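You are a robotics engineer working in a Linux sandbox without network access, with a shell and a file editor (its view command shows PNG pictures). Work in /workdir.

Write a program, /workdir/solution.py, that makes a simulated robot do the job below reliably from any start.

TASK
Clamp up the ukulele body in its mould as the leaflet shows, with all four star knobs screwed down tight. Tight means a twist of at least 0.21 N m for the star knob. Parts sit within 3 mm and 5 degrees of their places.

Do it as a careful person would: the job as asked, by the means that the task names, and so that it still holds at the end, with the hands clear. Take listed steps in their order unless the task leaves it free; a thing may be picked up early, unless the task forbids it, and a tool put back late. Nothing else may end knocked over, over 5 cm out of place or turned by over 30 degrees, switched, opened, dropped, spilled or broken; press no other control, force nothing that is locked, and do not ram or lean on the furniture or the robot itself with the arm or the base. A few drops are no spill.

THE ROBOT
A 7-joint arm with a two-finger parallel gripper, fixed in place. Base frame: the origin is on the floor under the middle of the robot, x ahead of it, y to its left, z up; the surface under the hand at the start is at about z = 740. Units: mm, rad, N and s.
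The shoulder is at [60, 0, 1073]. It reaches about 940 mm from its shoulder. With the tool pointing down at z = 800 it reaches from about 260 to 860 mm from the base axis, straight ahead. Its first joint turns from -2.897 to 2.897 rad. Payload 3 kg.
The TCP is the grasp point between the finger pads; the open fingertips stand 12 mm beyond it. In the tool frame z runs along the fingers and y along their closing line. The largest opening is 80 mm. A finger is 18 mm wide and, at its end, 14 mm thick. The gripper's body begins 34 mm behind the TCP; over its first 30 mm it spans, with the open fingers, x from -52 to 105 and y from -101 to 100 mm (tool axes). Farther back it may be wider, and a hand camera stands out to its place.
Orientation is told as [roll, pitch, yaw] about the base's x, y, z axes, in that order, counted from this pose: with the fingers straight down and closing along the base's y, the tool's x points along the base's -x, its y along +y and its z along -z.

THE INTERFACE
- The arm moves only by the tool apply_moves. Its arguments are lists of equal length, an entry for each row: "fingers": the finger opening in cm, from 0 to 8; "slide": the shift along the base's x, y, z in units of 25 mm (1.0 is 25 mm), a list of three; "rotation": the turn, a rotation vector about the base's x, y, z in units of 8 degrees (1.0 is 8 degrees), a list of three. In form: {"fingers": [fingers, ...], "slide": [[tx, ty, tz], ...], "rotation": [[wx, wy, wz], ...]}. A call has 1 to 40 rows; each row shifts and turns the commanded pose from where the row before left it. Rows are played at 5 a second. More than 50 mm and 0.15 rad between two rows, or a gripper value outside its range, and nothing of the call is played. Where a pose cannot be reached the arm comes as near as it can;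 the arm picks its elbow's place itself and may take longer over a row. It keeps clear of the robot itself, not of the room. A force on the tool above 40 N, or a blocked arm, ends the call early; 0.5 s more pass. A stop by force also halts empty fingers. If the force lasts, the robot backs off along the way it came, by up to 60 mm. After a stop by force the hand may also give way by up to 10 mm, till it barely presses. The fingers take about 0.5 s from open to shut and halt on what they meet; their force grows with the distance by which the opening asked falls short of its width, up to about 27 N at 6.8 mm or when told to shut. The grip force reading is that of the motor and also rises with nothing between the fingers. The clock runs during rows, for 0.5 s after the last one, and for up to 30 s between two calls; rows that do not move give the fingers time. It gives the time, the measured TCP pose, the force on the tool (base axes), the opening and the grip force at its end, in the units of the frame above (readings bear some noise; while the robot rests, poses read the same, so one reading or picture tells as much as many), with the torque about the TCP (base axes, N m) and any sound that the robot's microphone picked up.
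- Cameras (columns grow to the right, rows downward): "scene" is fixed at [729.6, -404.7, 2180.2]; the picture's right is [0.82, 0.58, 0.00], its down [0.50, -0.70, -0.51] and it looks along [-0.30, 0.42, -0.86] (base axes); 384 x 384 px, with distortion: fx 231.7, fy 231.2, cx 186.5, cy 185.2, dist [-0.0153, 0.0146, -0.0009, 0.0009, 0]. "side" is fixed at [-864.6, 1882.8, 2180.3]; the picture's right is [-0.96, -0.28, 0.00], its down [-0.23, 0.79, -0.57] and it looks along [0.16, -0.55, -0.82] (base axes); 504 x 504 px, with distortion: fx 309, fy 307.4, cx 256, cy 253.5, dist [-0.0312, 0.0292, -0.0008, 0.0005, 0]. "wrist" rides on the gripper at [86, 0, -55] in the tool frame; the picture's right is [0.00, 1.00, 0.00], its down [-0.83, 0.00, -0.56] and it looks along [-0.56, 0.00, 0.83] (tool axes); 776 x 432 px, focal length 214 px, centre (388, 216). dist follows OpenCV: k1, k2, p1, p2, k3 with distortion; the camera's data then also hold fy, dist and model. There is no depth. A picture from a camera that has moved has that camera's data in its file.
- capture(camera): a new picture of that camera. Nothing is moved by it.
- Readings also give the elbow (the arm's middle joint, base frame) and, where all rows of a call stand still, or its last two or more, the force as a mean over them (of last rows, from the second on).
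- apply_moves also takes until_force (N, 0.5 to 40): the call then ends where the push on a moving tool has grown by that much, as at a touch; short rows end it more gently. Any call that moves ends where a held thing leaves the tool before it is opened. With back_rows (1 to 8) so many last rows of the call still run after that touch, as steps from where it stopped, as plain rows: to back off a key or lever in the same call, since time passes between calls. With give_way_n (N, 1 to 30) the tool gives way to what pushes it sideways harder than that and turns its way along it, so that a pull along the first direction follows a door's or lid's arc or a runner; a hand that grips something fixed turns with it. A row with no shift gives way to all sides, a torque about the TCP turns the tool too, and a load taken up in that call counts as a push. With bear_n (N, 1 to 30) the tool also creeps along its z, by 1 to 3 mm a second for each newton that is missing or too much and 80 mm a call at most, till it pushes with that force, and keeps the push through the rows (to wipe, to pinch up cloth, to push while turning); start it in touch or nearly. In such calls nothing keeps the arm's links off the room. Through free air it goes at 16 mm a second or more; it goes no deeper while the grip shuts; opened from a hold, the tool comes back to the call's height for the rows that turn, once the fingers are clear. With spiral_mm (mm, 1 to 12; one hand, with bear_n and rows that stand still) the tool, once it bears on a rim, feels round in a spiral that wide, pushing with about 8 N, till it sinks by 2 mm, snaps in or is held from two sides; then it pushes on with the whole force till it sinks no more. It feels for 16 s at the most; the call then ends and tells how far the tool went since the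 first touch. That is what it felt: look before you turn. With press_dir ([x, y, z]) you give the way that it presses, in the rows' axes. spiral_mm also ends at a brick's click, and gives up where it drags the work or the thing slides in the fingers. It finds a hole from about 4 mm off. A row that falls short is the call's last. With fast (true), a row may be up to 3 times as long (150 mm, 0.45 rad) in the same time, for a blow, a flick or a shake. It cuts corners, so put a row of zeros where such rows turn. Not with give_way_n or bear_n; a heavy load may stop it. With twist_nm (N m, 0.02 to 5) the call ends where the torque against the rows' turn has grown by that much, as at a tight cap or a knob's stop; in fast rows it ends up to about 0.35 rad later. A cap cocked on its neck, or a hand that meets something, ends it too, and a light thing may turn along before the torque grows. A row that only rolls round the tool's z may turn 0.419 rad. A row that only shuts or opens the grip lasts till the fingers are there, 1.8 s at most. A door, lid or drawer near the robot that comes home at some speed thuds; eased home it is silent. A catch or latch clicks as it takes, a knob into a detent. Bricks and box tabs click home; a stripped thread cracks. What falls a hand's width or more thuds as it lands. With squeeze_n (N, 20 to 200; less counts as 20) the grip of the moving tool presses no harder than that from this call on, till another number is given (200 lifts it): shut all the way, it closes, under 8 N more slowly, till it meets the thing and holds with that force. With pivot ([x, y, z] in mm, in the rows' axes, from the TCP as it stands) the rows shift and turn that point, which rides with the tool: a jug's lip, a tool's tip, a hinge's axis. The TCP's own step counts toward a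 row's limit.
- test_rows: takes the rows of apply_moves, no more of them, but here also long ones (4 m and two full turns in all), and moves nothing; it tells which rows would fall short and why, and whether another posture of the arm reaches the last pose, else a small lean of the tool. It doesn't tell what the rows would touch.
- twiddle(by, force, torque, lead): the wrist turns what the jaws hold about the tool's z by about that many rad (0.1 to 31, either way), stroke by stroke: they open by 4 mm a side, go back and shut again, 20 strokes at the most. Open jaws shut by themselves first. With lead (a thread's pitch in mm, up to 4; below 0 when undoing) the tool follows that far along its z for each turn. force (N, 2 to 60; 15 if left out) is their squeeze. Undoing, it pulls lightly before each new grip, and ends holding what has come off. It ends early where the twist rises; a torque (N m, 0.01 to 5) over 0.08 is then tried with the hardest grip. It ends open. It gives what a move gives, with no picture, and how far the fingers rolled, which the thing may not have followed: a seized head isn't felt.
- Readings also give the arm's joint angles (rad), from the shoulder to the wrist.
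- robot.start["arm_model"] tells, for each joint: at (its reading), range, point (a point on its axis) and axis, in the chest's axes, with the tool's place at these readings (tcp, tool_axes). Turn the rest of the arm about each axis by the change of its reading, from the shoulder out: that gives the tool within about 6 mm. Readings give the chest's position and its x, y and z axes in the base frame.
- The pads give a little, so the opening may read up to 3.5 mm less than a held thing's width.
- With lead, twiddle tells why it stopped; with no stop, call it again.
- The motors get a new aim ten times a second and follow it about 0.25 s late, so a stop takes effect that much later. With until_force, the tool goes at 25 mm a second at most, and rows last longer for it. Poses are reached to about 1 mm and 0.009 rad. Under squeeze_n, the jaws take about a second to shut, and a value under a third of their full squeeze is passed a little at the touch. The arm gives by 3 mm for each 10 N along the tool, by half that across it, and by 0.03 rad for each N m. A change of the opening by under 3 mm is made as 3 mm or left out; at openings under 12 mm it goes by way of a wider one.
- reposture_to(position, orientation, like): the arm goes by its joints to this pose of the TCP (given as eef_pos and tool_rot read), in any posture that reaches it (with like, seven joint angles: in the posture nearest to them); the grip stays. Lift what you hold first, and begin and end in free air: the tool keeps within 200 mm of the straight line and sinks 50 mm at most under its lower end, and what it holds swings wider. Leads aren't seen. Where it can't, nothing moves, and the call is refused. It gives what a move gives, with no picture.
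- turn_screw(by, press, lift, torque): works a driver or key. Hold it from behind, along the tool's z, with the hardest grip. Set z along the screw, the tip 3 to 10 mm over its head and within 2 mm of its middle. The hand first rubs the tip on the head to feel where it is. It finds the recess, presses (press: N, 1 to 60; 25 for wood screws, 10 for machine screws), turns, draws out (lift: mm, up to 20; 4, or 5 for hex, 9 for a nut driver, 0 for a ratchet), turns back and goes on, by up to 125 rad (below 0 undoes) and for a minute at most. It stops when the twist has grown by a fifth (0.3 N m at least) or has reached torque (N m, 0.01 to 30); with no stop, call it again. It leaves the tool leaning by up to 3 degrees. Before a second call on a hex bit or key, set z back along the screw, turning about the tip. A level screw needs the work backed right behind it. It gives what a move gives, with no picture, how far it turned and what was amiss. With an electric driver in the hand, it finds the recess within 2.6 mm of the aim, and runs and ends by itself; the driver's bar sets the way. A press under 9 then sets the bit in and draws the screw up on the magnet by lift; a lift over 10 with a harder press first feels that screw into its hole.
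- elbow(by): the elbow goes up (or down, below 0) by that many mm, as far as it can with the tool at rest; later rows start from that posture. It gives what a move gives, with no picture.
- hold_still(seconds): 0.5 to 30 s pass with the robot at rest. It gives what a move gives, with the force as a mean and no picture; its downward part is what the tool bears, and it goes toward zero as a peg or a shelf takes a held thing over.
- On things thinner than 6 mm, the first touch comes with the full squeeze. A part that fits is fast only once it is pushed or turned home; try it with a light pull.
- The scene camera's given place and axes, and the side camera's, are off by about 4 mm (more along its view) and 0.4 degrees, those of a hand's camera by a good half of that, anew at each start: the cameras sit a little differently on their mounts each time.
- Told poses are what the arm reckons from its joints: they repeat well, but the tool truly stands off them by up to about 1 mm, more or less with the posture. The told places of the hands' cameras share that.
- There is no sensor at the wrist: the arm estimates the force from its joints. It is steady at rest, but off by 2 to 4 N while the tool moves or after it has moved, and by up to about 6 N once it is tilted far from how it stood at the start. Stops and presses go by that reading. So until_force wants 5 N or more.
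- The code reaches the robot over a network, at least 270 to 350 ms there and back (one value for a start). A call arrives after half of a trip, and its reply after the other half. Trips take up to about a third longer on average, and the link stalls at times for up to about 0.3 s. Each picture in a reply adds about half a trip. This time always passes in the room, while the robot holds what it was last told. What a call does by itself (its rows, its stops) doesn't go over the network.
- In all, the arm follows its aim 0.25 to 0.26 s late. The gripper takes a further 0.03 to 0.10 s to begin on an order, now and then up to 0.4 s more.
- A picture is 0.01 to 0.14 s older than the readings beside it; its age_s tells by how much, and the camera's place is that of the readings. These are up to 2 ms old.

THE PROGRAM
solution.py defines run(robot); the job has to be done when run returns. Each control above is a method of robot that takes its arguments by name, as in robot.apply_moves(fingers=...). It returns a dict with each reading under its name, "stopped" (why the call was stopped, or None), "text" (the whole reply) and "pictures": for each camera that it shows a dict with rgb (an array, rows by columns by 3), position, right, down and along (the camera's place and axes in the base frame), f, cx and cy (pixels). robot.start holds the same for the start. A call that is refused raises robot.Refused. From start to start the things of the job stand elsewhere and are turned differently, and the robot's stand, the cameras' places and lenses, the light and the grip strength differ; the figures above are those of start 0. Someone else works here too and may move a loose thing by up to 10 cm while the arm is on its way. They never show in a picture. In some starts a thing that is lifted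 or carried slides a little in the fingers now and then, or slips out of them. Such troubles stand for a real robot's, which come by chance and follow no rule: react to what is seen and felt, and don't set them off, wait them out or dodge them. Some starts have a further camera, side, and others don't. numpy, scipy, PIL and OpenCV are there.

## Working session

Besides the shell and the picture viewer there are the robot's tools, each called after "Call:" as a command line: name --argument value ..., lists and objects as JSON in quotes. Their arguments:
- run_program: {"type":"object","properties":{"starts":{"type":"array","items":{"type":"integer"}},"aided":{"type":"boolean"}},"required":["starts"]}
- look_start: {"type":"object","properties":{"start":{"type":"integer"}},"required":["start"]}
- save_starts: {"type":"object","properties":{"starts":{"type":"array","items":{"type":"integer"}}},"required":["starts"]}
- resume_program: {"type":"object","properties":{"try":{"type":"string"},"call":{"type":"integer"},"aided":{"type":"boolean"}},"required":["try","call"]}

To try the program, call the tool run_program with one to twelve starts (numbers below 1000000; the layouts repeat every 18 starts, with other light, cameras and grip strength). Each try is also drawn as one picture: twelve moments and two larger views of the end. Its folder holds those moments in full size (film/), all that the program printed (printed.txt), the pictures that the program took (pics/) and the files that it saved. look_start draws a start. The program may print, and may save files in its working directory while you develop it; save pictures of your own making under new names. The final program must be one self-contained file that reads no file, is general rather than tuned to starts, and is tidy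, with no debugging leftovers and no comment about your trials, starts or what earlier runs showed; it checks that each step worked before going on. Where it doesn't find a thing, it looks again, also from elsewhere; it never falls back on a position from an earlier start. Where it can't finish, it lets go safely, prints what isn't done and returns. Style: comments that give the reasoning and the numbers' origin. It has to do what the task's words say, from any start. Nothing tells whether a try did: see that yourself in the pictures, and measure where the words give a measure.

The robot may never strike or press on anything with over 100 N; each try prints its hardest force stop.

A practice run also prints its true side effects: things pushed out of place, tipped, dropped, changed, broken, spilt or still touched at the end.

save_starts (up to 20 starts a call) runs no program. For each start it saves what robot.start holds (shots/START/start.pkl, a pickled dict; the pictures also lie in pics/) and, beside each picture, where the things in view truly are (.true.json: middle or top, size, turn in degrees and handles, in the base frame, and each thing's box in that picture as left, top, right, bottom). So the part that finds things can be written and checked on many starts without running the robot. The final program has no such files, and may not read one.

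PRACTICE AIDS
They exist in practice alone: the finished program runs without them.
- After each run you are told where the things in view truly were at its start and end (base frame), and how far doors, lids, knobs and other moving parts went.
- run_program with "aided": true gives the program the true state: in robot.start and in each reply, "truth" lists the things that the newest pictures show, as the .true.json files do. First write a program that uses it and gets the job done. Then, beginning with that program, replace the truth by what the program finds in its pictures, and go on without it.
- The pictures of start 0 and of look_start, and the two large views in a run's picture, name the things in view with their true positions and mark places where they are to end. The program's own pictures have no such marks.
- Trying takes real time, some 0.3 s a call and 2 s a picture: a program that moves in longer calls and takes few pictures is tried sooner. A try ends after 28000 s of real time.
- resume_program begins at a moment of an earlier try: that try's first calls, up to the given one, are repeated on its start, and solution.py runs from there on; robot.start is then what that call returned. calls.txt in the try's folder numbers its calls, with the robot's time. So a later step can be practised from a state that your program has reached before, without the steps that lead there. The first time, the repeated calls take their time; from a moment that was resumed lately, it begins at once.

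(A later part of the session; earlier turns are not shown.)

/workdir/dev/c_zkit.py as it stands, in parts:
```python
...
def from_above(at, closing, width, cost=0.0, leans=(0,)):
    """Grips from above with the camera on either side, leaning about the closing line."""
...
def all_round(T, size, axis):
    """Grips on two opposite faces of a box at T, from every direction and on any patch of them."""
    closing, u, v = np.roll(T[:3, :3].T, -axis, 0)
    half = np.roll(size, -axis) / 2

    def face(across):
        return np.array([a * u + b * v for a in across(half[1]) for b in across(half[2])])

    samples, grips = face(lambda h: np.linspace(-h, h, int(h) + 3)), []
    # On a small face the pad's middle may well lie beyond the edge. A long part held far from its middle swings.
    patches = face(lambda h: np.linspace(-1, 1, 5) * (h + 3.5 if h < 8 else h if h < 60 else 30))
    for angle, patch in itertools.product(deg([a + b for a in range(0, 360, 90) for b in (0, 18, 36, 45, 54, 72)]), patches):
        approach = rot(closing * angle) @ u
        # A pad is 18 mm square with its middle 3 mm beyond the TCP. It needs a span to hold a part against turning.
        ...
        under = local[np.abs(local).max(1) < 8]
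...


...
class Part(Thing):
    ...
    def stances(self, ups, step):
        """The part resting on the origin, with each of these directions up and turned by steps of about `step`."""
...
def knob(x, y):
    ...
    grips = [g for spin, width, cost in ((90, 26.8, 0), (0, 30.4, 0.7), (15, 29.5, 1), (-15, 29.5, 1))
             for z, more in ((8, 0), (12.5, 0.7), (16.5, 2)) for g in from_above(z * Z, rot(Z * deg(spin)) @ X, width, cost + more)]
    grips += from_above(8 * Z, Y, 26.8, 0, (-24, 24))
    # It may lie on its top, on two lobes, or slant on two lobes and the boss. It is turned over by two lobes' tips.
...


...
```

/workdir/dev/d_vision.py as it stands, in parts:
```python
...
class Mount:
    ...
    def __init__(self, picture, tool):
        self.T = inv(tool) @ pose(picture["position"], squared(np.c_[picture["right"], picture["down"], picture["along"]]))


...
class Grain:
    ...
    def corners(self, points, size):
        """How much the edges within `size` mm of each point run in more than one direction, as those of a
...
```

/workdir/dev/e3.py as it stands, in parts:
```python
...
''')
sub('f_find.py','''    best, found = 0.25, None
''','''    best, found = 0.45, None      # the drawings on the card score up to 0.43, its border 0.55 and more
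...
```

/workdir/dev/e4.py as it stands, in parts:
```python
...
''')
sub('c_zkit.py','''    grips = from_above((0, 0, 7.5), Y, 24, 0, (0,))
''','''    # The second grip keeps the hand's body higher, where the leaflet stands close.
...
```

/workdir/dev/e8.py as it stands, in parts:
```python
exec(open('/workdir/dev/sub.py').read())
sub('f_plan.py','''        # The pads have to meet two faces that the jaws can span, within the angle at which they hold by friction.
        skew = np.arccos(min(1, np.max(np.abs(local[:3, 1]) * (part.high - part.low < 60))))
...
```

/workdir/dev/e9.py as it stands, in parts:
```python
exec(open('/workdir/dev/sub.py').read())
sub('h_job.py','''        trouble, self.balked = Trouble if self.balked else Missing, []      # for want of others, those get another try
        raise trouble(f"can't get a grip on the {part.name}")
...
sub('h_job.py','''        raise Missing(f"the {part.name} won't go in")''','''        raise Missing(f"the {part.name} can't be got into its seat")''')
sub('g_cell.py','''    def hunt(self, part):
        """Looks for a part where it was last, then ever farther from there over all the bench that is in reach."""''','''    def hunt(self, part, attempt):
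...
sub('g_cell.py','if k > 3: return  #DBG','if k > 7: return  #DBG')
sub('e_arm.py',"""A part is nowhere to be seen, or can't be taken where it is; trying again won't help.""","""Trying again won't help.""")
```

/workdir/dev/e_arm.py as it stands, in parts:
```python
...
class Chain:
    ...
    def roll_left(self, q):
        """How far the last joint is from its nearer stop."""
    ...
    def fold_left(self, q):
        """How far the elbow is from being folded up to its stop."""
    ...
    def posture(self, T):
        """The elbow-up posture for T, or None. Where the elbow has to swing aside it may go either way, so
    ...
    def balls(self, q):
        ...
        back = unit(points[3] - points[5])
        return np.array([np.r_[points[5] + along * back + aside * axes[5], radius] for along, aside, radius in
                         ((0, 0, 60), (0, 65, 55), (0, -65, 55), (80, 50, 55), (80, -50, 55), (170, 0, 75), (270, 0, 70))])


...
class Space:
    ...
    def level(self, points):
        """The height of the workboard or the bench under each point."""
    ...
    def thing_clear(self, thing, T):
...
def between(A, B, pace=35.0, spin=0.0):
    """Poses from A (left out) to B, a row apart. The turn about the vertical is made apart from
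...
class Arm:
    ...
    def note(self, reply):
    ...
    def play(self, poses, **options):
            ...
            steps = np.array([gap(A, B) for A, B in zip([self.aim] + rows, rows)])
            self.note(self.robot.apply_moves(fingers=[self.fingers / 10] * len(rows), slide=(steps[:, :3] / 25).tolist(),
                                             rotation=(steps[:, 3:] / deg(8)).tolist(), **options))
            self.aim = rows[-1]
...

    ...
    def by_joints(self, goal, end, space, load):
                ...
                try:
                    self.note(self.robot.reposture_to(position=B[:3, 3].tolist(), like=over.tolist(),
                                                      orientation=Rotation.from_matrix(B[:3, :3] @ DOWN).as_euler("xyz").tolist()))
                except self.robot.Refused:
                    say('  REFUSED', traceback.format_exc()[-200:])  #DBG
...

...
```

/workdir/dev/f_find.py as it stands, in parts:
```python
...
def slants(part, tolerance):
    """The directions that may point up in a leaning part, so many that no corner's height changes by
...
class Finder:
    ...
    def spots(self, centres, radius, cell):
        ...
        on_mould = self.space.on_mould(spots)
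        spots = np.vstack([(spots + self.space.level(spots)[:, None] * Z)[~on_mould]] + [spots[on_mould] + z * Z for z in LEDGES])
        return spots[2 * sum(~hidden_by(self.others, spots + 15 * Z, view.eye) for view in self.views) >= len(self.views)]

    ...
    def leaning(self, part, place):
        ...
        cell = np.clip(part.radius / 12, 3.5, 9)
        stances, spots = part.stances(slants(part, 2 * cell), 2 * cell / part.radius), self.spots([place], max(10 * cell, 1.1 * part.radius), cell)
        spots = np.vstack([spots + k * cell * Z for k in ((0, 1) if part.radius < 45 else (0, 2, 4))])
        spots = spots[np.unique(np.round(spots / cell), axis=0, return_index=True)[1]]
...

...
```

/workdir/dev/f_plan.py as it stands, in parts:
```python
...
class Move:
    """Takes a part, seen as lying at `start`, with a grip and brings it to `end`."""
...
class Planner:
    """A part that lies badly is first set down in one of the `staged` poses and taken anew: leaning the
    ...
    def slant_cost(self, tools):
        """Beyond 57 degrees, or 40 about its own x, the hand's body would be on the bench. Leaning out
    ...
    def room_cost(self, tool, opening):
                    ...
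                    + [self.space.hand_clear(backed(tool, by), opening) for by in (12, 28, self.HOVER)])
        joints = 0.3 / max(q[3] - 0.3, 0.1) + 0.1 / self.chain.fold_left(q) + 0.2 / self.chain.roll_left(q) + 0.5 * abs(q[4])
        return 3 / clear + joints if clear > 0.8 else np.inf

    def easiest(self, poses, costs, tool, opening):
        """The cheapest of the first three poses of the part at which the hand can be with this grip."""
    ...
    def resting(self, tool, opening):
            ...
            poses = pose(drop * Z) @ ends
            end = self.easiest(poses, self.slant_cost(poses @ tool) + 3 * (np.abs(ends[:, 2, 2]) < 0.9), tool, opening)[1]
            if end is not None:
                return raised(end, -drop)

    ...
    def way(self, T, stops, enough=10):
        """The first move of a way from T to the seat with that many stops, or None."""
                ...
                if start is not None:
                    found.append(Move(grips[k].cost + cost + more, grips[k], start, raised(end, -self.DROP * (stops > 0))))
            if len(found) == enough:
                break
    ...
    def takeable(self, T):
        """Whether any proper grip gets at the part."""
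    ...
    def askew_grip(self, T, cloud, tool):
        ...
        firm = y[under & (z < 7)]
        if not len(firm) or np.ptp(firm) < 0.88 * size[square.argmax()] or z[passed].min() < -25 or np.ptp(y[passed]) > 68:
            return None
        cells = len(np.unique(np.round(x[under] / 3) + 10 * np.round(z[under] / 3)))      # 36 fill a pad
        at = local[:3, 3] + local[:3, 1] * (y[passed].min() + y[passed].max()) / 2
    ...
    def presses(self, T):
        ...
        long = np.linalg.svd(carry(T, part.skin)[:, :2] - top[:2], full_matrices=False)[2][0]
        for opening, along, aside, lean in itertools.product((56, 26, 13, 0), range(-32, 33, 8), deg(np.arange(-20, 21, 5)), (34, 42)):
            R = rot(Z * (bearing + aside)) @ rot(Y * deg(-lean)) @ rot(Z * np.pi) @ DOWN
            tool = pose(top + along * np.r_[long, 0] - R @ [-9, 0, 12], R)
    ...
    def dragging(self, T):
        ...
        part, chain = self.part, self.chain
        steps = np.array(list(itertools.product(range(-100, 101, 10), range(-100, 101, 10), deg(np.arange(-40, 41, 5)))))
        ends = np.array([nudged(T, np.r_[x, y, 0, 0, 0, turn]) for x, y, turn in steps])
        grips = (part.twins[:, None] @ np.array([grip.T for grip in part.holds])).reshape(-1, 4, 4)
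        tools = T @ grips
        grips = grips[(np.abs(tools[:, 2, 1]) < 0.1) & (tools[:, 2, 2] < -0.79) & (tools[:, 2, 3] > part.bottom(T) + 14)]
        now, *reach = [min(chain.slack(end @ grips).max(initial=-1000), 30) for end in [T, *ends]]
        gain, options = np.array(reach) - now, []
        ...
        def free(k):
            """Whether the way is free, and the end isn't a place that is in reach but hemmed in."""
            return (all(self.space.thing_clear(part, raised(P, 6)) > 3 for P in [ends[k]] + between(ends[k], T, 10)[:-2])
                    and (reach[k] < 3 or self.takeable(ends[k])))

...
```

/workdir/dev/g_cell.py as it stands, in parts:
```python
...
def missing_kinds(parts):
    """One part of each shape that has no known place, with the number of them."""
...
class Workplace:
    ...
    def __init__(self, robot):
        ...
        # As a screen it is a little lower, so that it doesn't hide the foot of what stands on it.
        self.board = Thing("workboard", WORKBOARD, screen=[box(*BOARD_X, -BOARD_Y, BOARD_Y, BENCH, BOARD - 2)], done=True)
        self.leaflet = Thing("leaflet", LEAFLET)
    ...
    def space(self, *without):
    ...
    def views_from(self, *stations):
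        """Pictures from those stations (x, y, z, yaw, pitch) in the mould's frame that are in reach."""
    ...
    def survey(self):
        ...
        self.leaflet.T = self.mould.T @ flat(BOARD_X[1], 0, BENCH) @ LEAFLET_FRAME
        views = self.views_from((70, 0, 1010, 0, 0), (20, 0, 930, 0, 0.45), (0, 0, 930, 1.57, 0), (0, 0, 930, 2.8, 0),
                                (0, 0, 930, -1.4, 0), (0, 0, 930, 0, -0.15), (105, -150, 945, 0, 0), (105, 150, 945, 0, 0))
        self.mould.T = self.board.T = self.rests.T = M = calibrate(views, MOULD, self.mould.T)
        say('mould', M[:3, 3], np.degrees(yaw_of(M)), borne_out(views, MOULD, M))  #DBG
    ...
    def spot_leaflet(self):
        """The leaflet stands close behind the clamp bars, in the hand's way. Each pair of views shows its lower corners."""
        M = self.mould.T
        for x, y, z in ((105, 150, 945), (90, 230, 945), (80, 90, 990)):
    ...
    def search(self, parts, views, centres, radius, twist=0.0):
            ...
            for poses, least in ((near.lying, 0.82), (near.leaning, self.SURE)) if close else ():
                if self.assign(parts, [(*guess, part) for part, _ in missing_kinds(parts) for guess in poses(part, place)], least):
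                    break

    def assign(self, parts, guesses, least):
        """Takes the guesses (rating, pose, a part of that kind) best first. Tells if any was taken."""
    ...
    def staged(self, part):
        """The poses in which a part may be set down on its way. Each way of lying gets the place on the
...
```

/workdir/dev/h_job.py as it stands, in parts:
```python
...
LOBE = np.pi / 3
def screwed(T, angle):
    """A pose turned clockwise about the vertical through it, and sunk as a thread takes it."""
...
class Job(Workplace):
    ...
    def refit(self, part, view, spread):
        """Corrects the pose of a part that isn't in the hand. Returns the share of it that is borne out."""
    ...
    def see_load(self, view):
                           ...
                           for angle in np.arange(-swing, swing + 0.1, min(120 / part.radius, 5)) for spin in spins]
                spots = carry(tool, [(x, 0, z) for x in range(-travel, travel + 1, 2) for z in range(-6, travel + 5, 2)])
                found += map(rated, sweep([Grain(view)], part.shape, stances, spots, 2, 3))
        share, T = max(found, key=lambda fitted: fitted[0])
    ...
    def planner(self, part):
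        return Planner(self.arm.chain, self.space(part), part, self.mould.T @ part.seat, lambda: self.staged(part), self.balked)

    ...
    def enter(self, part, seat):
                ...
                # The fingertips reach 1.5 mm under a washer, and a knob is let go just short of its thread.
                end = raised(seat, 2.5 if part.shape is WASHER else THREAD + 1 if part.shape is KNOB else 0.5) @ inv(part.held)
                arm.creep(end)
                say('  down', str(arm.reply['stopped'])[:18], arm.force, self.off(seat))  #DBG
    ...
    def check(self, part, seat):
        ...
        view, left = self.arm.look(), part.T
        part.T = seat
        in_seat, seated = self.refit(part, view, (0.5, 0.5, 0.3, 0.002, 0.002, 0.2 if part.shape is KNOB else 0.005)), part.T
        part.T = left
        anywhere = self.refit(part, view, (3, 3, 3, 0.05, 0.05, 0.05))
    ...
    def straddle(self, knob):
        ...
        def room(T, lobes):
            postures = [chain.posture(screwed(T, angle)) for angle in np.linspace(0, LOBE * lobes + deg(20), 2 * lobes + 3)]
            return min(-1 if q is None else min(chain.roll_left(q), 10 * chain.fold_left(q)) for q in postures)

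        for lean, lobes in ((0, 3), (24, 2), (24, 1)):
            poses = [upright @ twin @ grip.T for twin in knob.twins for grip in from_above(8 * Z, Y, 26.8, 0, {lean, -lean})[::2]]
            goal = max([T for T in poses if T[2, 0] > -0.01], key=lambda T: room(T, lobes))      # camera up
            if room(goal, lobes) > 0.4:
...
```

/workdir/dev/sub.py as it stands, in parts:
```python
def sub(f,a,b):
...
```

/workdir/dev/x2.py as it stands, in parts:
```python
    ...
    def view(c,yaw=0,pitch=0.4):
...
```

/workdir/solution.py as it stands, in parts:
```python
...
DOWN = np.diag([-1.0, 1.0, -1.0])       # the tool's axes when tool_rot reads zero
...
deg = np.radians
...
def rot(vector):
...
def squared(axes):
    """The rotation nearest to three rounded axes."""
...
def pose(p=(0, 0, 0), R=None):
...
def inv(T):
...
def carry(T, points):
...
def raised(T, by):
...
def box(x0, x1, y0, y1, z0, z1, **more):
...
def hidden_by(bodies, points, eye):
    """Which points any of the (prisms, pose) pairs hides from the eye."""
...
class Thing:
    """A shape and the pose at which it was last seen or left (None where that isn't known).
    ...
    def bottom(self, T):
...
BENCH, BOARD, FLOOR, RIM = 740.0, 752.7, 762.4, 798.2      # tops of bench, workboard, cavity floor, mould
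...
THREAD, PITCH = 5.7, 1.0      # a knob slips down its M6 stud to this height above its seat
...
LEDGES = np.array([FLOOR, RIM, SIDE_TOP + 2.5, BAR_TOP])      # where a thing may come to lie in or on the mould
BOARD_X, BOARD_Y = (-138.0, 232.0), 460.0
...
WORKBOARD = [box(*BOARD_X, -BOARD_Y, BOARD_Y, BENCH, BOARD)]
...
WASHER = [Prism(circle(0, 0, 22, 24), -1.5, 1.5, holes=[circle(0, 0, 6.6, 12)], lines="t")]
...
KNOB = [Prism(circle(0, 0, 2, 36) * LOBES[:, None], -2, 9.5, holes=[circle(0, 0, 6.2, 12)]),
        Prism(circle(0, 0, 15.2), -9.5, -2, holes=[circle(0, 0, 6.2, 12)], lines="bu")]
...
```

```bash
cd /workdir && cp -r dev /tmp/dev_bak_ctx9 2>/dev/null; python3 - <<'P'
exec(open('dev/sub.py').read())
sub('c_zkit.py','''    for angle, patch in itertools.product(deg([a + b for a in range(0, 360, 90) for b in (0, 18, 36, 45, 54, 72)]), patches):
''','''    angles = deg([a + b for a in range(0, 360, 90) for b in (0, 18, 36, 45, 54, 72)])
    for angle, patch in itertools.product(angles, patches):
''')
sub('c_zkit.py','''             for z, more in ((8, 0), (12.5, 0.7), (16.5, 2)) for g in from_above(z * Z, rot(Z * deg(spin)) @ X, width, cost + more)]''','''             for z, more in ((8, 0), (12.5, 0.7), (16.5, 2))
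             for g in from_above(z * Z, rot(Z * deg(spin)) @ X, width, cost + more)]''')
sub('d_vision.py','''        self.T = inv(tool) @ pose(picture["position"], squared(np.c_[picture["right"], picture["down"], picture["along"]]))''','''        axes = squared(np.c_[picture["right"], picture["down"], picture["along"]])
        self.T = inv(tool) @ pose(picture["position"], axes)''')
sub('e_arm.py','''        return np.array([np.r_[points[5] + along * back + aside * axes[5], radius] for along, aside, radius in
                         ((0, 0, 60), (0, 65, 55), (0, -65, 55), (80, 50, 55), (80, -50, 55), (170, 0, 75), (270, 0, 70))])''','''        sizes = ((0, 0, 60), (0, 65, 55), (0, -65, 55), (80, 50, 55), (80, -50, 55), (170, 0, 75), (270, 0, 70))
        return np.array([np.r_[points[5] + along * back + aside * axes[5], radius] for along, aside, radius in sizes])''')
sub('e_arm.py','''            self.note(self.robot.apply_moves(fingers=[self.fingers / 10] * len(rows), slide=(steps[:, :3] / 25).tolist(),
                                             rotation=(steps[:, 3:] / deg(8)).tolist(), **options))''','''            slide, rotation = (steps[:, :3] / 25).tolist(), (steps[:, 3:] / deg(8)).tolist()
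            fingers = [self.fingers / 10] * len(rows)
            self.note(self.robot.apply_moves(fingers=fingers, slide=slide, rotation=rotation, **options))''')
sub('e_arm.py','''                try:
                    self.note(self.robot.reposture_to(position=B[:3, 3].tolist(), like=over.tolist(),
                                                      orientation=Rotation.from_matrix(B[:3, :3] @ DOWN).as_euler("xyz").tolist()))''','''                angles = Rotation.from_matrix(B[:3, :3] @ DOWN).as_euler("xyz")
                try:
                    self.note(self.robot.reposture_to(position=B[:3, 3].tolist(), orientation=angles.tolist(),
                                                      like=over.tolist()))''')
sub('f_find.py','''        spots = np.vstack([(spots + self.space.level(spots)[:, None] * Z)[~on_mould]] + [spots[on_mould] + z * Z for z in LEDGES])
        return spots[2 * sum(~hidden_by(self.others, spots + 15 * Z, view.eye) for view in self.views) >= len(self.views)]''','''        on_bench = (spots + self.space.level(spots)[:, None] * Z)[~on_mould]
        spots = np.vstack([on_bench] + [spots[on_mould] + z * Z for z in LEDGES])
        seen = sum(~hidden_by(self.others, spots + 15 * Z, view.eye) for view in self.views)
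        return spots[2 * seen >= len(self.views)]''')
sub('f_find.py','''        stances, spots = part.stances(slants(part, 2 * cell), 2 * cell / part.radius), self.spots([place], max(10 * cell, 1.1 * part.radius), cell)
''','''        stances = part.stances(slants(part, 2 * cell), 2 * cell / part.radius)
        spots = self.spots([place], max(10 * cell, 1.1 * part.radius), cell)
''')
sub('f_plan.py','''        joints = 0.3 / max(q[3] - 0.3, 0.1) + 0.1 / self.chain.fold_left(q) + 0.2 / self.chain.roll_left(q) + 0.5 * abs(q[4])
''','''        joints = (0.3 / max(q[3] - 0.3, 0.1) + 0.1 / self.chain.fold_left(q) + 0.2 / self.chain.roll_left(q)
                  + 0.5 * abs(q[4]))
''')
sub('f_plan.py','''            end = self.easiest(poses, self.slant_cost(poses @ tool) + 3 * (np.abs(ends[:, 2, 2]) < 0.9), tool, opening)[1]
''','''            costs = self.slant_cost(poses @ tool) + 3 * (np.abs(ends[:, 2, 2]) < 0.9)      # best upright
            end = self.easiest(poses, costs, tool, opening)[1]
''')
sub('f_plan.py','''                    found.append(Move(grips[k].cost + cost + more, grips[k], start, raised(end, -self.DROP * (stops > 0))))
''','''                    end = raised(end, -self.DROP) if stops else end
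                    found.append(Move(grips[k].cost + cost + more, grips[k], start, end))
''')
sub('f_plan.py','''        if not len(firm) or np.ptp(firm) < 0.88 * size[square.argmax()] or z[passed].min() < -25 or np.ptp(y[passed]) > 68:
            return None
''','''        if not len(firm) or np.ptp(firm) < 0.88 * size[square.argmax()]:
            return None
        if z[passed].min() < -25 or np.ptp(y[passed]) > 68:      # too tall or too wide for the jaws
            return None
''')
sub('f_plan.py','''        for opening, along, aside, lean in itertools.product((56, 26, 13, 0), range(-32, 33, 8), deg(np.arange(-20, 21, 5)), (34, 42)):
            R = rot(Z * (bearing + aside)) @ rot(Y * deg(-lean)) @ rot(Z * np.pi) @ DOWN''','''        choices = itertools.product((56, 26, 13, 0), range(-32, 33, 8), range(-20, 21, 5), (34, 42))
        for opening, along, aside, lean in choices:
            R = rot(Z * (bearing + deg(aside))) @ rot(Y * deg(-lean)) @ rot(Z * np.pi) @ DOWN''')
sub('f_plan.py','''        steps = np.array(list(itertools.product(range(-100, 101, 10), range(-100, 101, 10), deg(np.arange(-40, 41, 5)))))
''','''        shifts = range(-100, 101, 10)
        steps = np.array(list(itertools.product(shifts, shifts, deg(np.arange(-40, 41, 5)))))
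''')
sub('f_plan.py','''        grips = grips[(np.abs(tools[:, 2, 1]) < 0.1) & (tools[:, 2, 2] < -0.79) & (tools[:, 2, 3] > part.bottom(T) + 14)]
''','''        upright = (np.abs(tools[:, 2, 1]) < 0.1) & (tools[:, 2, 2] < -0.79)      # leaning by 38 degrees at most
        grips = grips[upright & (tools[:, 2, 3] > part.bottom(T) + 14)]
''')
sub('f_plan.py','''            return (all(self.space.thing_clear(part, raised(P, 6)) > 3 for P in [ends[k]] + between(ends[k], T, 10)[:-2])
                    and (reach[k] < 3 or self.takeable(ends[k])))''','''            poses = [ends[k]] + between(ends[k], T, 10)[:-2]
            return (all(self.space.thing_clear(part, raised(P, 6)) > 3 for P in poses)
                    and (reach[k] < 3 or self.takeable(ends[k])))''')
sub('g_cell.py','''        self.board = Thing("workboard", WORKBOARD, screen=[box(*BOARD_X, -BOARD_Y, BOARD_Y, BENCH, BOARD - 2)], done=True)''','''        screen = [box(*BOARD_X, -BOARD_Y, BOARD_Y, BENCH, BOARD - 2)]
        self.board = Thing("workboard", WORKBOARD, screen=screen, done=True)''')
sub('g_cell.py','''        views = self.views_from((70, 0, 1010, 0, 0), (20, 0, 930, 0, 0.45), (0, 0, 930, 1.57, 0), (0, 0, 930, 2.8, 0),
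                                (0, 0, 930, -1.4, 0), (0, 0, 930, 0, -0.15), (105, -150, 945, 0, 0), (105, 150, 945, 0, 0))''','''        views = self.views_from((70, 0, 1010, 0, 0), (20, 0, 930, 0, 0.45), (0, 0, 930, 1.57, 0), (0, 0, 930, 2.8, 0),
                                (0, 0, 930, -1.4, 0), (0, 0, 930, 0, -0.15), (105, -150, 945, 0, 0),
                                (105, 150, 945, 0, 0))''')
sub('g_cell.py','''        """The leaflet stands close behind the clamp bars, in the hand's way. Each pair of views shows its lower corners."""''','''        """The leaflet stands close behind the clamp bars, in the hand's way. Each pair of views shows
        its lower corners."""''')
sub('g_cell.py','''                if self.assign(parts, [(*guess, part) for part, _ in missing_kinds(parts) for guess in poses(part, place)], least):
''','''                guesses = [(*guess, part) for part, _ in missing_kinds(parts) for guess in poses(part, place)]
                if self.assign(parts, guesses, least):
''')
sub('h_job.py','''                spots = carry(tool, [(x, 0, z) for x in range(-travel, travel + 1, 2) for z in range(-6, travel + 5, 2)])
''','''                spots = carry(tool, np.mgrid[-travel:travel + 1:2, 0:1, -6:travel + 5:2].reshape(3, -1).T)
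''')
sub('h_job.py','''        return Planner(self.arm.chain, self.space(part), part, self.mould.T @ part.seat, lambda: self.staged(part), self.balked)''','''        seat = self.mould.T @ part.seat
        return Planner(self.arm.chain, self.space(part), part, seat, lambda: self.staged(part), self.balked)''')
sub('h_job.py','''                end = raised(seat, 2.5 if part.shape is WASHER else THREAD + 1 if part.shape is KNOB else 0.5) @ inv(part.held)
''','''                short = 2.5 if part.shape is WASHER else THREAD + 1 if part.shape is KNOB else 0.5
                end = raised(seat, short) @ inv(part.held)
''')
sub('h_job.py','''        part.T = seat
        in_seat, seated = self.refit(part, view, (0.5, 0.5, 0.3, 0.002, 0.002, 0.2 if part.shape is KNOB else 0.005)), part.T
''','''        part.T, spin = seat, 0.2 if part.shape is KNOB else 0.005
        in_seat, seated = self.refit(part, view, (0.5, 0.5, 0.3, 0.002, 0.002, spin)), part.T
''')
sub('h_job.py','''            postures = [chain.posture(screwed(T, angle)) for angle in np.linspace(0, LOBE * lobes + deg(20), 2 * lobes + 3)]
''','''            angles = np.linspace(0, LOBE * lobes + deg(20), 2 * lobes + 3)
            postures = [chain.posture(screwed(T, angle)) for angle in angles]
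''')
sub('h_job.py','''            poses = [upright @ twin @ grip.T for twin in knob.twins for grip in from_above(8 * Z, Y, 26.8, 0, {lean, -lean})[::2]]
''','''            grips = from_above(8 * Z, Y, 26.8, 0, {lean, -lean})[::2]
            poses = [upright @ twin @ grip.T for twin in knob.twins for grip in grips]
''')
P
for f in dev/[a-w]_*.py; do awk 'length>120 && !/#DBG$/ {print FILENAME":"FNR": "$0}' $f; done; python3 -c "
import numpy as np
Z=np.array([0,0,1]);
print(np.mgrid[-8:9:2,0:1,-6:13:2].reshape(3,-1).T[:12].tolist(), [(x,0,z) for x in range(-8,9,2) for z in range(-6,13,2)][:12])
print(list({24,-24}), list({0,-0}))"; dev/build.sh dev/x4.py && python3 -m pyflakes solution.py | head
```

```text
[[-8, 0, -6], [-8, 0, -4], [-8, 0, -2], [-8, 0, 0], [-8, 0, 2], [-8, 0, 4], [-8, 0, 6], [-8, 0, 8], [-8, 0, 10], [-8, 0, 12], [-6, 0, -6], [-6, 0, -4]] [(-8, 0, -6), (-8, 0, -4), (-8, 0, -2), (-8, 0, 0), (-8, 0, 2), (-8, 0, 4), (-8, 0, 6), (-8, 0, 8), (-8, 0, 10), (-8, 0, 12), (-6, 0, -6), (-6, 0, -4)]
[24, -24] [0]
python3.13: No module named pyflakes
```

Call:
run_program --starts '[58,61,66,67,68,71,59,60,62,63]'

```text
start 58: the program ran to its end; ended at 1675 s after 846 calls; force stops 0; side effects: none; picture: runs/036_start58/film.png
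truly, at the start (base frame, mm): bent side middle [577.0, -322.0, 778.0], turned -180.0 degrees; bent side middle [577.0, -208.0, 778.0], turned -180.0 degrees; neck block middle [839.0, -258.0, 765.0], turned -161.0 degrees; tail block middle [831.0, -329.0, 765.0], turned 160.0 degrees; waist spreader middle [776.0, -295.0, 765.0], turned 11.0 degrees; medium brace middle [725.0, -408.0, 766.0], turned -90.0 degrees; short brace middle [725.0, -325.0, 766.0], turned 0.0 degrees; long brace middle [545.0, -408.0, 766.0], turned -90.0 degrees; soundboard middle [610.0, 288.0, 768.0], turned 0.0 degrees; clamp bar middle [735.0, 20.0, 787.0], turned 0.0 degrees; clamp bar middle [787.0, 20.0, 787.0], turned 0.0 degrees; thick washer middle [520.0, 402.0, 764.0], turned -90.0 degrees; thick washer middle [590.0, 402.0, 764.0], turned -90.0 degrees; thick washer middle [660.0, 402.0, 764.0], turned -90.0 degrees; thick washer middle [730.0, 402.0, 764.0], turned -90.0 degrees; star knob middle [506.0, 450.0, 762.0], turned -84.0 degrees
truly, at the end (base frame, mm): bent side middle [621.0, 19.0, 787.0], turned -90.0 degrees; bent side middle [536.0, 20.0, 787.0], turned -90.0 degrees; neck block middle [578.0, -81.0, 787.0], turned -91.0 degrees; tail block middle [579.0, 123.0, 787.0], turned 90.0 degrees; waist spreader middle [579.0, -7.0, 774.0], turned -90.0 degrees; long brace middle [579.0, 74.0, 806.0], turned -90.0 degrees; soundboard middle [578.0, 20.0, 813.0], turned -90.0 degrees; clamp bar middle [579.0, 75.0, 822.0], turned -90.0 degrees; clamp bar middle [578.0, -55.0, 822.0], turned -90.0 degrees; thick washer middle [681.0, 74.0, 832.0], turned 179.0 degrees; thick washer middle [475.0, 76.0, 832.0], turned 179.0 degrees; star knob middle [682.0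, 75.0, 843.0], turned -165.0 degrees; star knob middle [475.0, -54.0, 843.0], turned -77.0 degrees; star knob middle [681.0, -55.0, 843.0], turned -97.0 degrees; star knob middle [476.0, 76.0, 843.0], turned -58.0 degrees; body mould middle [578.0, 19.0, 800.0], turned -90.0 degrees
truly, parts that move: care kit box right side turns from 90 (shut) to 0 (open) degrees: 0 at the start, 0 to 0 on the way, 0 at the end
done

start 61: the program ran to its end; ended at 1837 s after 879 calls; force stops 1, the hardest at 40 N; side effects: none; picture: runs/036_start61/film.png
truly, at the start (base frame, mm): bent side middle [565.0, 109.0, 778.0], turned -135.0 degrees; bent side middle [484.0, 190.0, 778.0], turned -135.0 degrees; neck block middle [723.0, 336.0, 751.0], turned -116.0 degrees; tail block middle [763.0, 308.0, 747.0], turned -125.0 degrees; waist spreader middle [704.0, 244.0, 765.0], turned 45.0 degrees; medium brace middle [730.0, 153.0, 766.0], turned -45.0 degrees; short brace middle [672.0, 212.0, 766.0], turned 45.0 degrees; long brace middle [603.0, 26.0, 766.0], turned -45.0 degrees; soundboard middle [157.0, 564.0, 768.0], turned 45.0 degrees; clamp bar middle [435.0, 463.0, 787.0], turned 45.0 degrees; clamp bar middle [472.0, 500.0, 787.0], turned 45.0 degrees; star knob middle [-43.0, 609.0, 762.0], turned -10.0 degrees; star knob middle [2.0, 641.0, 762.0], turned -45.0 degrees; star knob middle [23.0, 693.0, 762.0], turned -62.0 degrees; star knob middle [136.0, 782.0, 762.0], turned 20.0 degrees; body mould middle [324.0, 352.0, 800.0], turned -45.0 degrees
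truly, at the end (base frame, mm): bent side middle [354.0, 382.0, 787.0], turned -45.0 degrees; bent side middle [294.0, 322.0, 787.0], turned -45.0 degrees; neck block middle [395.0, 281.0, 787.0], turned 136.0 degrees; tail block middle [250.0, 426.0, 787.0], turned -44.0 degrees; waist spreader middle [343.0, 334.0, 774.0], turned -45.0 degrees; medium brace middle [380.0, 296.0, 806.0], turned -45.0 degrees; short brace middle [329.0, 347.0, 806.0], turned -45.0 degrees; long brace middle [285.0, 391.0, 806.0], turned -45.0 degrees; soundboard middle [324.0, 352.0, 813.0], turned -45.0 degrees; clamp bar middle [284.0, 393.0, 822.0], turned -45.0 degrees; clamp bar middle [377.0, 300.0, 822.0], turned -45.0 degrees; thick washer middle [356.0, 465.0, 832.0], turned -164.0 degrees; thick washer middle [211.0, 319.0, 832.0], turned -166.0 degrees; thick washer middle [303.0, 227.0, 832.0], turned -165.0 degrees; star knob middle [357.0, 464.0, 843.0], turned 10.0 degrees; star knob middle [449.0, 373.0, 843.0], turned 178.0 degrees
done

start 66: the program ran to its end; ended at 2142 s after 1033 calls; force stops 0; side effects: none; picture: runs/036_start66/film.png
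truly, at the start (base frame, mm): bent side middle [427.0, -372.0, 778.0], turned 180.0 degrees; bent side middle [427.0, -258.0, 778.0], turned -180.0 degrees; neck block middle [590.0, -294.0, 778.0], turned -102.0 degrees; tail block middle [680.0, -428.0, 765.0], turned -91.0 degrees; waist spreader middle [658.0, -340.0, 765.0], turned 27.0 degrees; medium brace middle [575.0, -458.0, 766.0], turned -90.0 degrees; short brace middle [575.0, -375.0, 766.0], turned 0.0 degrees; long brace middle [395.0, -458.0, 766.0], turned -90.0 degrees; soundboard middle [460.0, 238.0, 768.0], turned 0.0 degrees; clamp bar middle [585.0, -30.0, 787.0], turned 0.0 degrees; clamp bar middle [637.0, -30.0, 787.0], turned 0.0 degrees; thick washer middle [370.0, 352.0, 764.0], turned -90.0 degrees; thick washer middle [440.0, 352.0, 764.0], turned -90.0 degrees; thick washer middle [510.0, 352.0, 764.0], turned -90.0 degrees; thick washer middle [580.0, 352.0, 764.0], turned -90.0 degrees; star knob middle [291.0, 448.0, 749.0], turned -76.0 degrees
truly, at the end (base frame, mm): bent side middle [470.0, -30.0, 787.0], turned -90.0 degrees; bent side middle [385.0, -29.0, 787.0], turned -91.0 degrees; neck block middle [427.0, -130.0, 787.0], turned -91.0 degrees; tail block middle [428.0, 75.0, 787.0], turned -90.0 degrees; waist spreader middle [427.0, -56.0, 774.0], turned 89.0 degrees; soundboard middle [427.0, -29.0, 813.0], turned -90.0 degrees; clamp bar middle [428.0, 27.0, 822.0], turned -91.0 degrees; clamp bar middle [427.0, -104.0, 822.0], turned -90.0 degrees; thick washer middle [530.0, 26.0, 831.0], turned 159.0 degrees; thick washer middle [325.0, 28.0, 831.0], turned -105.0 degrees; star knob middle [530.0, -104.0, 842.0], turned -22.0 degrees; star knob middle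 [324.0, -103.0, 842.0], turned 12.0 degrees; star knob middle [530.0, 26.0, 842.0], turned -19.0 degrees; star knob middle [324.0, 27.0, 842.0], turned -121.0 degrees; body mould middle [427.0, -30.0, 800.0], turned -90.0 degrees; mould workboard middle [475.0, -30.0, 759.0], turned -90.0 degrees
truly, parts that move: care kit box right side turns from 90 (shut) to 0 (open) degrees: 0 at the start, 0 to 0 on the way, 0 at the end
done

start 67: the program ran to its end; ended at 1828 s after 550 calls; force stops 0; side effects: none; picture: runs/036_start67/film.png
truly, at the start (base frame, mm): bent side middle [627.0, -322.0, 778.0], turned 180.0 degrees; bent side middle [627.0, -208.0, 778.0], turned 180.0 degrees; neck block middle [785.0, -226.0, 778.0], turned -68.0 degrees; tail block middle [850.0, -128.0, 778.0], turned 120.0 degrees; waist spreader middle [894.0, -300.0, 749.0], turned -99.0 degrees; medium brace middle [775.0, -408.0, 766.0], turned -90.0 degrees; long brace middle [595.0, -408.0, 766.0], turned -90.0 degrees; soundboard middle [660.0, 288.0, 768.0], turned 0.0 degrees; clamp bar middle [785.0, 20.0, 787.0], turned 0.0 degrees; clamp bar middle [837.0, 20.0, 787.0], turned 0.0 degrees; thick washer middle [570.0, 402.0, 764.0], turned -90.0 degrees; thick washer middle [640.0, 402.0, 764.0], turned -90.0 degrees; thick washer middle [710.0, 402.0, 764.0], turned -90.0 degrees; thick washer middle [780.0, 402.0, 764.0], turned -90.0 degrees; star knob middle [489.0, 501.0, 749.0], turned -85.0 degrees; star knob middle [474.0, 478.0, 755.0], turned -112.0 degrees
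truly, at the end (base frame, mm): bent side middle [671.0, 20.0, 787.0], turned -90.0 degrees; bent side middle [587.0, 20.0, 787.0], turned -90.0 degrees; neck block middle [628.0, -80.0, 787.0], turned -90.0 degrees; tail block middle [628.0, 124.0, 787.0], turned -91.0 degrees; waist spreader middle [891.0, -253.0, 749.0], turned -86.0 degrees; medium brace middle [775.0, -408.0, 766.0], turned -90.0 degrees; short brace middle [775.0, -325.0, 766.0], turned 0.0 degrees; soundboard middle [660.0, 288.0, 768.0], turned 0.0 degrees; clamp bar middle [785.0, 20.0, 787.0], turned 0.0 degrees; clamp bar middle [837.0, 20.0, 787.0], turned 0.0 degrees; star knob middle [489.0, 501.0, 749.0], turned -85.0 degrees; star knob middle [474.0, 478.0, 755.0], turned -112.0 degrees; star knob middle [552.0, 496.0, 749.0], turned -177.0 degrees; star knob middle [780.0, 498.0, 753.0], turned -11.0 degrees; mould leaflet middle [1026.0, 30.0, 873.0], turned -88.0 degrees; mould workboard middle [675.0, 20.0, 759.0], turned -90.0 degrees
truly, parts that move: care kit box right back ear turns from 90 (shut) to 0 (open) degrees: 0 at the start, 0 to 0 on the way, 0 at the end; care kit box right lid wing turns from 90 (shut) to 0 (open) degrees: 0 at the start, 0 to 0 on the way, 0 at the end
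withdraw(100); print('done')
    ~~~~~~^^
  File "solution.py", line 2087, in work
    self.install(part)
    ~~~~~~~~~~~~^^^^^^
  File "solution.py", line 1961, in install
    raise Stuck(f"the {part.name} can't be got into its seat")
<run_path>.Stuck: the waist spreader can't be got into its seat

start 68: the program ran to its end; ended at 1954 s after 964 calls; force stops 0; side effects: none; picture: runs/036_start68/film.png
truly, at the start (base frame, mm): bent side middle [527.0, -272.0, 778.0], turned 180.0 degrees; bent side middle [527.0, -158.0, 778.0], turned 180.0 degrees; neck block middle [680.0, -115.0, 778.0], turned -67.0 degrees; tail block middle [800.0, -242.0, 747.0], turned 174.0 degrees; waist spreader middle [720.0, -275.0, 765.0], turned 0.0 degrees; medium brace middle [675.0, -358.0, 766.0], turned -90.0 degrees; short brace middle [675.0, -275.0, 766.0], turned 0.0 degrees; long brace middle [495.0, -358.0, 766.0], turned -90.0 degrees; soundboard middle [560.0, 338.0, 768.0], turned 0.0 degrees; clamp bar middle [685.0, 70.0, 787.0], turned 0.0 degrees; clamp bar middle [737.0, 70.0, 787.0], turned 0.0 degrees; thick washer middle [470.0, 452.0, 764.0], turned -90.0 degrees; thick washer middle [540.0, 452.0, 764.0], turned -90.0 degrees; thick washer middle [610.0, 452.0, 764.0], turned -90.0 degrees; thick washer middle [680.0, 452.0, 764.0], turned -90.0 degrees; star knob middle [410.0, 546.0, 749.0], turned -141.0 degrees
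truly, at the end (base frame, mm): bent side middle [570.0, 69.0, 787.0], turned -90.0 degrees; bent side middle [485.0, 69.0, 787.0], turned -90.0 degrees; neck block middle [528.0, -31.0, 787.0], turned -90.0 degrees; waist spreader middle [528.0, 43.0, 774.0], turned -90.0 degrees; long brace middle [528.0, 124.0, 806.0], turned -90.0 degrees; soundboard middle [529.0, 69.0, 813.0], turned -90.0 degrees; clamp bar middle [529.0, 126.0, 822.0], turned -90.0 degrees; clamp bar middle [528.0, -5.0, 822.0], turned -90.0 degrees; thick washer middle [631.0, 125.0, 832.0], turned 180.0 degrees; thick washer middle [424.0, -5.0, 832.0], turned 170.0 degrees; star knob middle [425.0, 125.0, 843.0], turned 94.0 degrees; star knob middle [631.0, -5.0, 843.0], turned -121.0 degrees; star knob middle [425.0, -5.0, 843.0], turned 77.0 degrees; star knob middle [631.0, 125.0, 843.0], turned -64.0 degrees; body mould middle [528.0, 69.0, 800.0], turned -90.0 degrees; mould workboard middle [575.0, 70.0, 759.0], turned -90.0 degrees
done

start 71: the program ran to its end; ended at 1743 s after 862 calls; force stops 0; side effects: none; picture: runs/036_start71/film.png
truly, at the start (base frame, mm): bent side middle [477.0, -222.0, 778.0], turned -180.0 degrees; bent side middle [477.0, -107.0, 778.0], turned -180.0 degrees; neck block middle [741.0, -261.0, 765.0], turned -102.0 degrees; tail block middle [741.0, -154.0, 765.0], turned 143.0 degrees; waist spreader middle [658.0, -85.0, 765.0], turned -177.0 degrees; medium brace middle [625.0, -308.0, 766.0], turned -90.0 degrees; short brace middle [625.0, -225.0, 766.0], turned 0.0 degrees; long brace middle [445.0, -308.0, 766.0], turned -90.0 degrees; soundboard middle [510.0, 388.0, 768.0], turned 0.0 degrees;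 clamp bar middle [635.0, 120.0, 787.0], turned 0.0 degrees; clamp bar middle [687.0, 120.0, 787.0], turned 0.0 degrees; thick washer middle [490.0, 502.0, 764.0], turned -90.0 degrees; thick washer middle [560.0, 502.0, 764.0], turned -90.0 degrees; thick washer middle [630.0, 502.0, 764.0], turned -90.0 degrees; star knob middle [473.0, 591.0, 753.0], turned -12.0 degrees; star knob middle [322.0, 511.0, 753.0], turned -80.0 degrees
truly, at the end (base frame, mm): bent side middle [521.0, 120.0, 787.0], turned -90.0 degrees; bent side middle [436.0, 120.0, 787.0], turned -90.0 degrees; neck block middle [479.0, 20.0, 787.0], turned -90.0 degrees; tail block middle [478.0, 225.0, 787.0], turned -89.0 degrees; waist spreader middle [479.0, 93.0, 774.0], turned 90.0 degrees; long brace middle [478.0, 175.0, 806.0], turned -90.0 degrees; soundboard middle [479.0, 119.0, 813.0], turned -90.0 degrees; clamp bar middle [479.0, 175.0, 822.0], turned -90.0 degrees; clamp bar middle [478.0, 46.0, 822.0], turned -90.0 degrees; thick washer middle [581.0, 176.0, 832.0], turned 180.0 degrees; thick washer middle [376.0, 176.0, 832.0], turned -47.0 degrees; thick washer middle [376.0, 47.0, 832.0], turned 179.0 degrees; star knob middle [581.0, 46.0, 843.0], turned -162.0 degrees; star knob middle [375.0, 46.0, 843.0], turned 151.0 degrees; star knob middle [582.0, 176.0, 843.0], turned 42.0 degrees; star knob middle [376.0, 176.0, 843.0], turned 58.0 degrees
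truly, parts that move: care kit box right side turns from 90 (shut) to 0 (open) degrees: 0 at the start, 0 to 0 on the way, 0 at the end
done

start 59: the program ran to its end; ended at 2006 s after 984 calls; force stops 0; side effects: none; picture: runs/036_start59/film.png
truly, at the start (base frame, mm): bent side middle [601.0, 74.0, 778.0], turned -135.0 degrees; bent side middle [519.0, 155.0, 778.0], turned -135.0 degrees; neck block middle [647.0, 343.0, 778.0], turned 142.0 degrees; tail block middle [809.0, 247.0, 747.0], turned 126.0 degrees; waist spreader middle [749.0, 294.0, 760.0], turned 159.0 degrees; soundboard middle [192.0, 529.0, 768.0], turned 45.0 degrees; clamp bar middle [470.0, 428.0, 787.0], turned 45.0 degrees; clamp bar middle [507.0, 465.0, 787.0], turned 45.0 degrees; thick washer middle [98.0, 595.0, 764.0], turned -45.0 degrees; thick washer middle [147.0, 645.0, 764.0], turned -45.0 degrees; thick washer middle [197.0, 694.0, 764.0], turned -45.0 degrees; star knob middle [117.0, 694.0, 762.0], turned 69.0 degrees; body mould middle [359.0, 317.0, 800.0], turned -45.0 degrees; mould workboard middle [392.0, 350.0, 759.0], turned -45.0 degrees; mould leaflet middle [605.0, 635.0, 873.0], turned -35.0 degrees
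truly, at the end (base frame, mm): bent side middle [390.0, 347.0, 787.0], turned -45.0 degrees; bent side middle [330.0, 287.0, 787.0], turned -45.0 degrees; neck block middle [431.0, 246.0, 787.0], turned 135.0 degrees; waist spreader middle [379.0, 299.0, 774.0], turned 135.0 degrees; soundboard middle [359.0, 317.0, 813.0], turned -45.0 degrees; clamp bar middle [320.0, 356.0, 822.0], turned -45.0 degrees; clamp bar middle [412.0, 264.0, 822.0], turned -45.0 degrees; thick washer middle [393.0, 429.0, 832.0], turned -68.0 degrees; thick washer middle [247.0, 284.0, 831.0], turned -65.0 degrees; thick washer middle [340.0, 191.0, 831.0], turned -74.0 degrees; star knob middle [485.0, 338.0, 843.0], turned 7.0 degrees; star knob middle [247.0, 284.0, 842.0], turned 141.0 degrees; star knob middle [393.0, 429.0, 843.0], turned 76.0 degrees; star knob middle [339.0, 192.0, 842.0], turned 106.0 degrees; body mould middle [360.0, 317.0, 800.0], turned -45.0 degrees; mould workboard middle [393.0, 350.0, 759.0], turned -45.0 degrees
truly, parts that move: care kit box right lid wing turns from 90 (shut) to 0 (open) degrees: 0 at the start, 0 to 0 on the way, 0 at the end; care kit box right side turns from 90 (shut) to 0 (open) degrees: 0 at the start, 0 to 0 on the way, 0 at the end; care kit box right front ear turns from 90 (shut) to 0 (open) degrees: -0 at the start, -0 to -0 on the way, -0 at the end
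done

start 60: the program ran to its end; ended at 1792 s after 921 calls; force stops 0; side effects: none; picture: runs/036_start60/film.png
truly, at the start (base frame, mm): bent side middle [671.0, 145.0, 778.0], turned -135.0 degrees; bent side middle [590.0, 226.0, 778.0], turned -135.0 degrees; neck block middle [716.0, 423.0, 778.0], turned 55.0 degrees; tail block middle [826.0, 341.0, 765.0], turned -140.0 degrees; waist spreader middle [773.0, 332.0, 765.0], turned 29.0 degrees; medium brace middle [837.0, 189.0, 766.0], turned -45.0 degrees; short brace middle [778.0, 247.0, 766.0], turned 45.0 degrees; long brace middle [709.0, 62.0, 766.0], turned -45.0 degrees; soundboard middle [263.0, 600.0, 768.0], turned 45.0 degrees; clamp bar middle [541.0, 499.0, 787.0], turned 45.0 degrees; clamp bar middle [578.0, 535.0, 787.0], turned 45.0 degrees; star knob middle [354.0, 757.0, 762.0], turned -32.0 degrees; body mould middle [430.0, 387.0, 800.0], turned -45.0 degrees; mould workboard middle [463.0, 421.0, 759.0], turned -45.0 degrees
truly, at the end (base frame, mm): bent side middle [460.0, 418.0, 787.0], turned -45.0 degrees; bent side middle [401.0, 358.0, 787.0], turned -45.0 degrees; neck block middle [502.0, 317.0, 787.0], turned 135.0 degrees; waist spreader middle [450.0, 369.0, 774.0], turned -45.0 degrees; soundboard middle [431.0, 387.0, 813.0], turned -45.0 degrees; clamp bar middle [392.0, 428.0, 822.0], turned -45.0 degrees; clamp bar middle [484.0, 335.0, 822.0], turned -45.0 degrees; thick washer middle [464.0, 499.0, 831.0], turned -145.0 degrees; thick washer middle [410.0, 262.0, 831.0], turned -142.0 degrees; star knob middle [556.0, 408.0, 842.0], turned -77.0 degrees; star knob middle [410.0, 262.0, 842.0], turned 115.0 degrees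; star knob middle [464.0, 500.0, 842.0], turned 43.0 degrees; body mould middle [430.0, 388.0, 800.0], turned -45.0 degrees; mould workboard middle [463.0, 421.0, 759.0], turned -45.0 degrees; mould leaflet middle [668.0, 696.0, 873.0], turned -41.0 degrees
truly, parts that move: care kit box right side turns from 90 (shut) to 0 (open) degrees: 0 at the start, 0 to 0 on the way, 0 at the end
done

start 62: the program ran to its end; ended at 2166 s after 1057 calls; force stops 0; side effects: none; picture: runs/036_start62/film.png
truly, at the start (base frame, mm): bent side middle [427.0, -272.0, 778.0], turned 180.0 degrees; bent side middle [427.0, -158.0, 778.0], turned 180.0 degrees; neck block middle [620.0, -155.0, 778.0], turned -72.0 degrees; tail block middle [655.0, -90.0, 778.0], turned -61.0 degrees; waist spreader middle [693.0, -350.0, 760.0], turned 120.0 degrees; medium brace middle [575.0, -358.0, 766.0], turned -90.0 degrees; short brace middle [575.0, -275.0, 766.0], turned 0.0 degrees; soundboard middle [460.0, 338.0, 768.0], turned 0.0 degrees; clamp bar middle [585.0, 70.0, 787.0], turned 0.0 degrees; clamp bar middle [637.0, 70.0, 787.0], turned 0.0 degrees; thick washer middle [370.0, 452.0, 764.0], turned -90.0 degrees; thick washer middle [440.0, 452.0, 764.0], turned -90.0 degrees; thick washer middle [510.0, 452.0, 764.0], turned -90.0 degrees; thick washer middle [580.0, 452.0, 764.0], turned -90.0 degrees; star knob middle [376.0, 578.0, 749.0], turned -120.0 degrees; star knob middle [651.0, 471.0, 762.0], turned 105.0 degrees
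truly, at the end (base frame, mm): bent side middle [470.0, 69.0, 787.0], turned -90.0 degrees; bent side middle [385.0, 69.0, 787.0], turned -90.0 degrees; neck block middle [428.0, -31.0, 787.0], turned -89.0 degrees; tail block middle [427.0, 174.0, 787.0], turned -90.0 degrees; waist spreader middle [428.0, 43.0, 774.0], turned 90.0 degrees; soundboard middle [428.0, 69.0, 813.0], turned -90.0 degrees; clamp bar middle [428.0, 125.0, 822.0], turned -90.0 degrees; clamp bar middle [428.0, -4.0, 822.0], turned -90.0 degrees; thick washer middle [530.0, 125.0, 832.0], turned -160.0 degrees; thick washer middle [325.0, -5.0, 832.0], turned -112.0 degrees; star knob middle [531.0, 125.0, 843.0], turned -132.0 degrees; star knob middle [325.0, -5.0, 842.0], turned -178.0 degrees; star knob middle [531.0, -5.0, 843.0], turned -119.0 degrees; body mould middle [428.0, 69.0, 800.0], turned -90.0 degrees; mould workboard middle [475.0, 70.0, 759.0], turned -90.0 degrees; mould leaflet middle [779.0, 173.0, 873.0], turned -91.0 degrees
truly, parts that move: care kit box right side turns from 90 (shut) to 0 (open) degrees: 0 at the start, 0 to 0 on the way, 0 at the end
done

start 63: the program ran to its end; ended at 1250 s after 587 calls; force stops 0; side effects: mould knob is still touched; picture: runs/036_start63/film.png
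truly, at the start (base frame, mm): bent side middle [636.0, 109.0, 778.0], turned -135.0 degrees; bent side middle [555.0, 190.0, 778.0], turned -135.0 degrees; neck block middle [757.0, 355.0, 765.0], turned 164.0 degrees; tail block middle [695.0, 333.0, 778.0], turned -64.0 degrees; waist spreader middle [828.0, 298.0, 749.0], turned -91.0 degrees; medium brace middle [801.0, 153.0, 766.0], turned -45.0 degrees; short brace middle [742.0, 212.0, 766.0], turned 45.0 degrees; long brace middle [674.0, 26.0, 766.0], turned -45.0 degrees; soundboard middle [228.0, 564.0, 768.0], turned 45.0 degrees; clamp bar middle [506.0, 463.0, 787.0], turned 45.0 degrees; clamp bar middle [542.0, 500.0, 787.0], turned 45.0 degrees; body mould middle [395.0, 352.0, 800.0], turned -45.0 degrees; mould workboard middle [428.0, 385.0, 759.0], turned -45.0 degrees; mould leaflet middle [622.0, 657.0, 873.0], turned -46.0 degrees
truly, at the end (base frame, mm): bent side middle [425.0, 382.0, 787.0], turned -45.0 degrees; bent side middle [365.0, 322.0, 787.0], turned -45.0 degrees; neck block middle [466.0, 281.0, 787.0], turned 135.0 degrees; tail block middle [321.0, 426.0, 787.0], turned -45.0 degrees; waist spreader middle [414.0, 334.0, 774.0], turned -45.0 degrees; soundboard middle [395.0, 353.0, 813.0], turned -45.0 degrees; clamp bar middle [356.0, 393.0, 822.0], turned -45.0 degrees; clamp bar middle [448.0, 300.0, 822.0], turned -45.0 degrees; thick washer middle [429.0, 465.0, 832.0], turned -108.0 degrees; thick washer middle [519.0, 373.0, 832.0], turned -110.0 degrees; thick washer middle [374.0, 227.0, 832.0], turned -106.0 degrees; star knob middle [549.0, 111.0, 1063.0], turned -105.0 degrees; star knob middle [428.0, 465.0, 844.0], turned -17.0 degrees; body mould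 middle [395.0, 352.0, 800.0], turned -45.0 degrees; mould workboard middle [428.0, 385.0, 759.0], turned -45.0 degrees
truly, parts that move: care kit box right side turns from 90 (shut) to 0 (open) degrees: 0 at the start, 0 to 0 on the way, 0 at the end
); w.withdraw(100); print('done')
    ~~~~~~^^
  File "solution.py", line 2087, in work
    self.install(part)
    ~~~~~~~~~~~~^^^^^^
  File "solution.py", line 1961, in install
    raise Stuck(f"the {part.name} can't be got into its seat")
<run_path>.Stuck: the star knob can't be got into its seat
```

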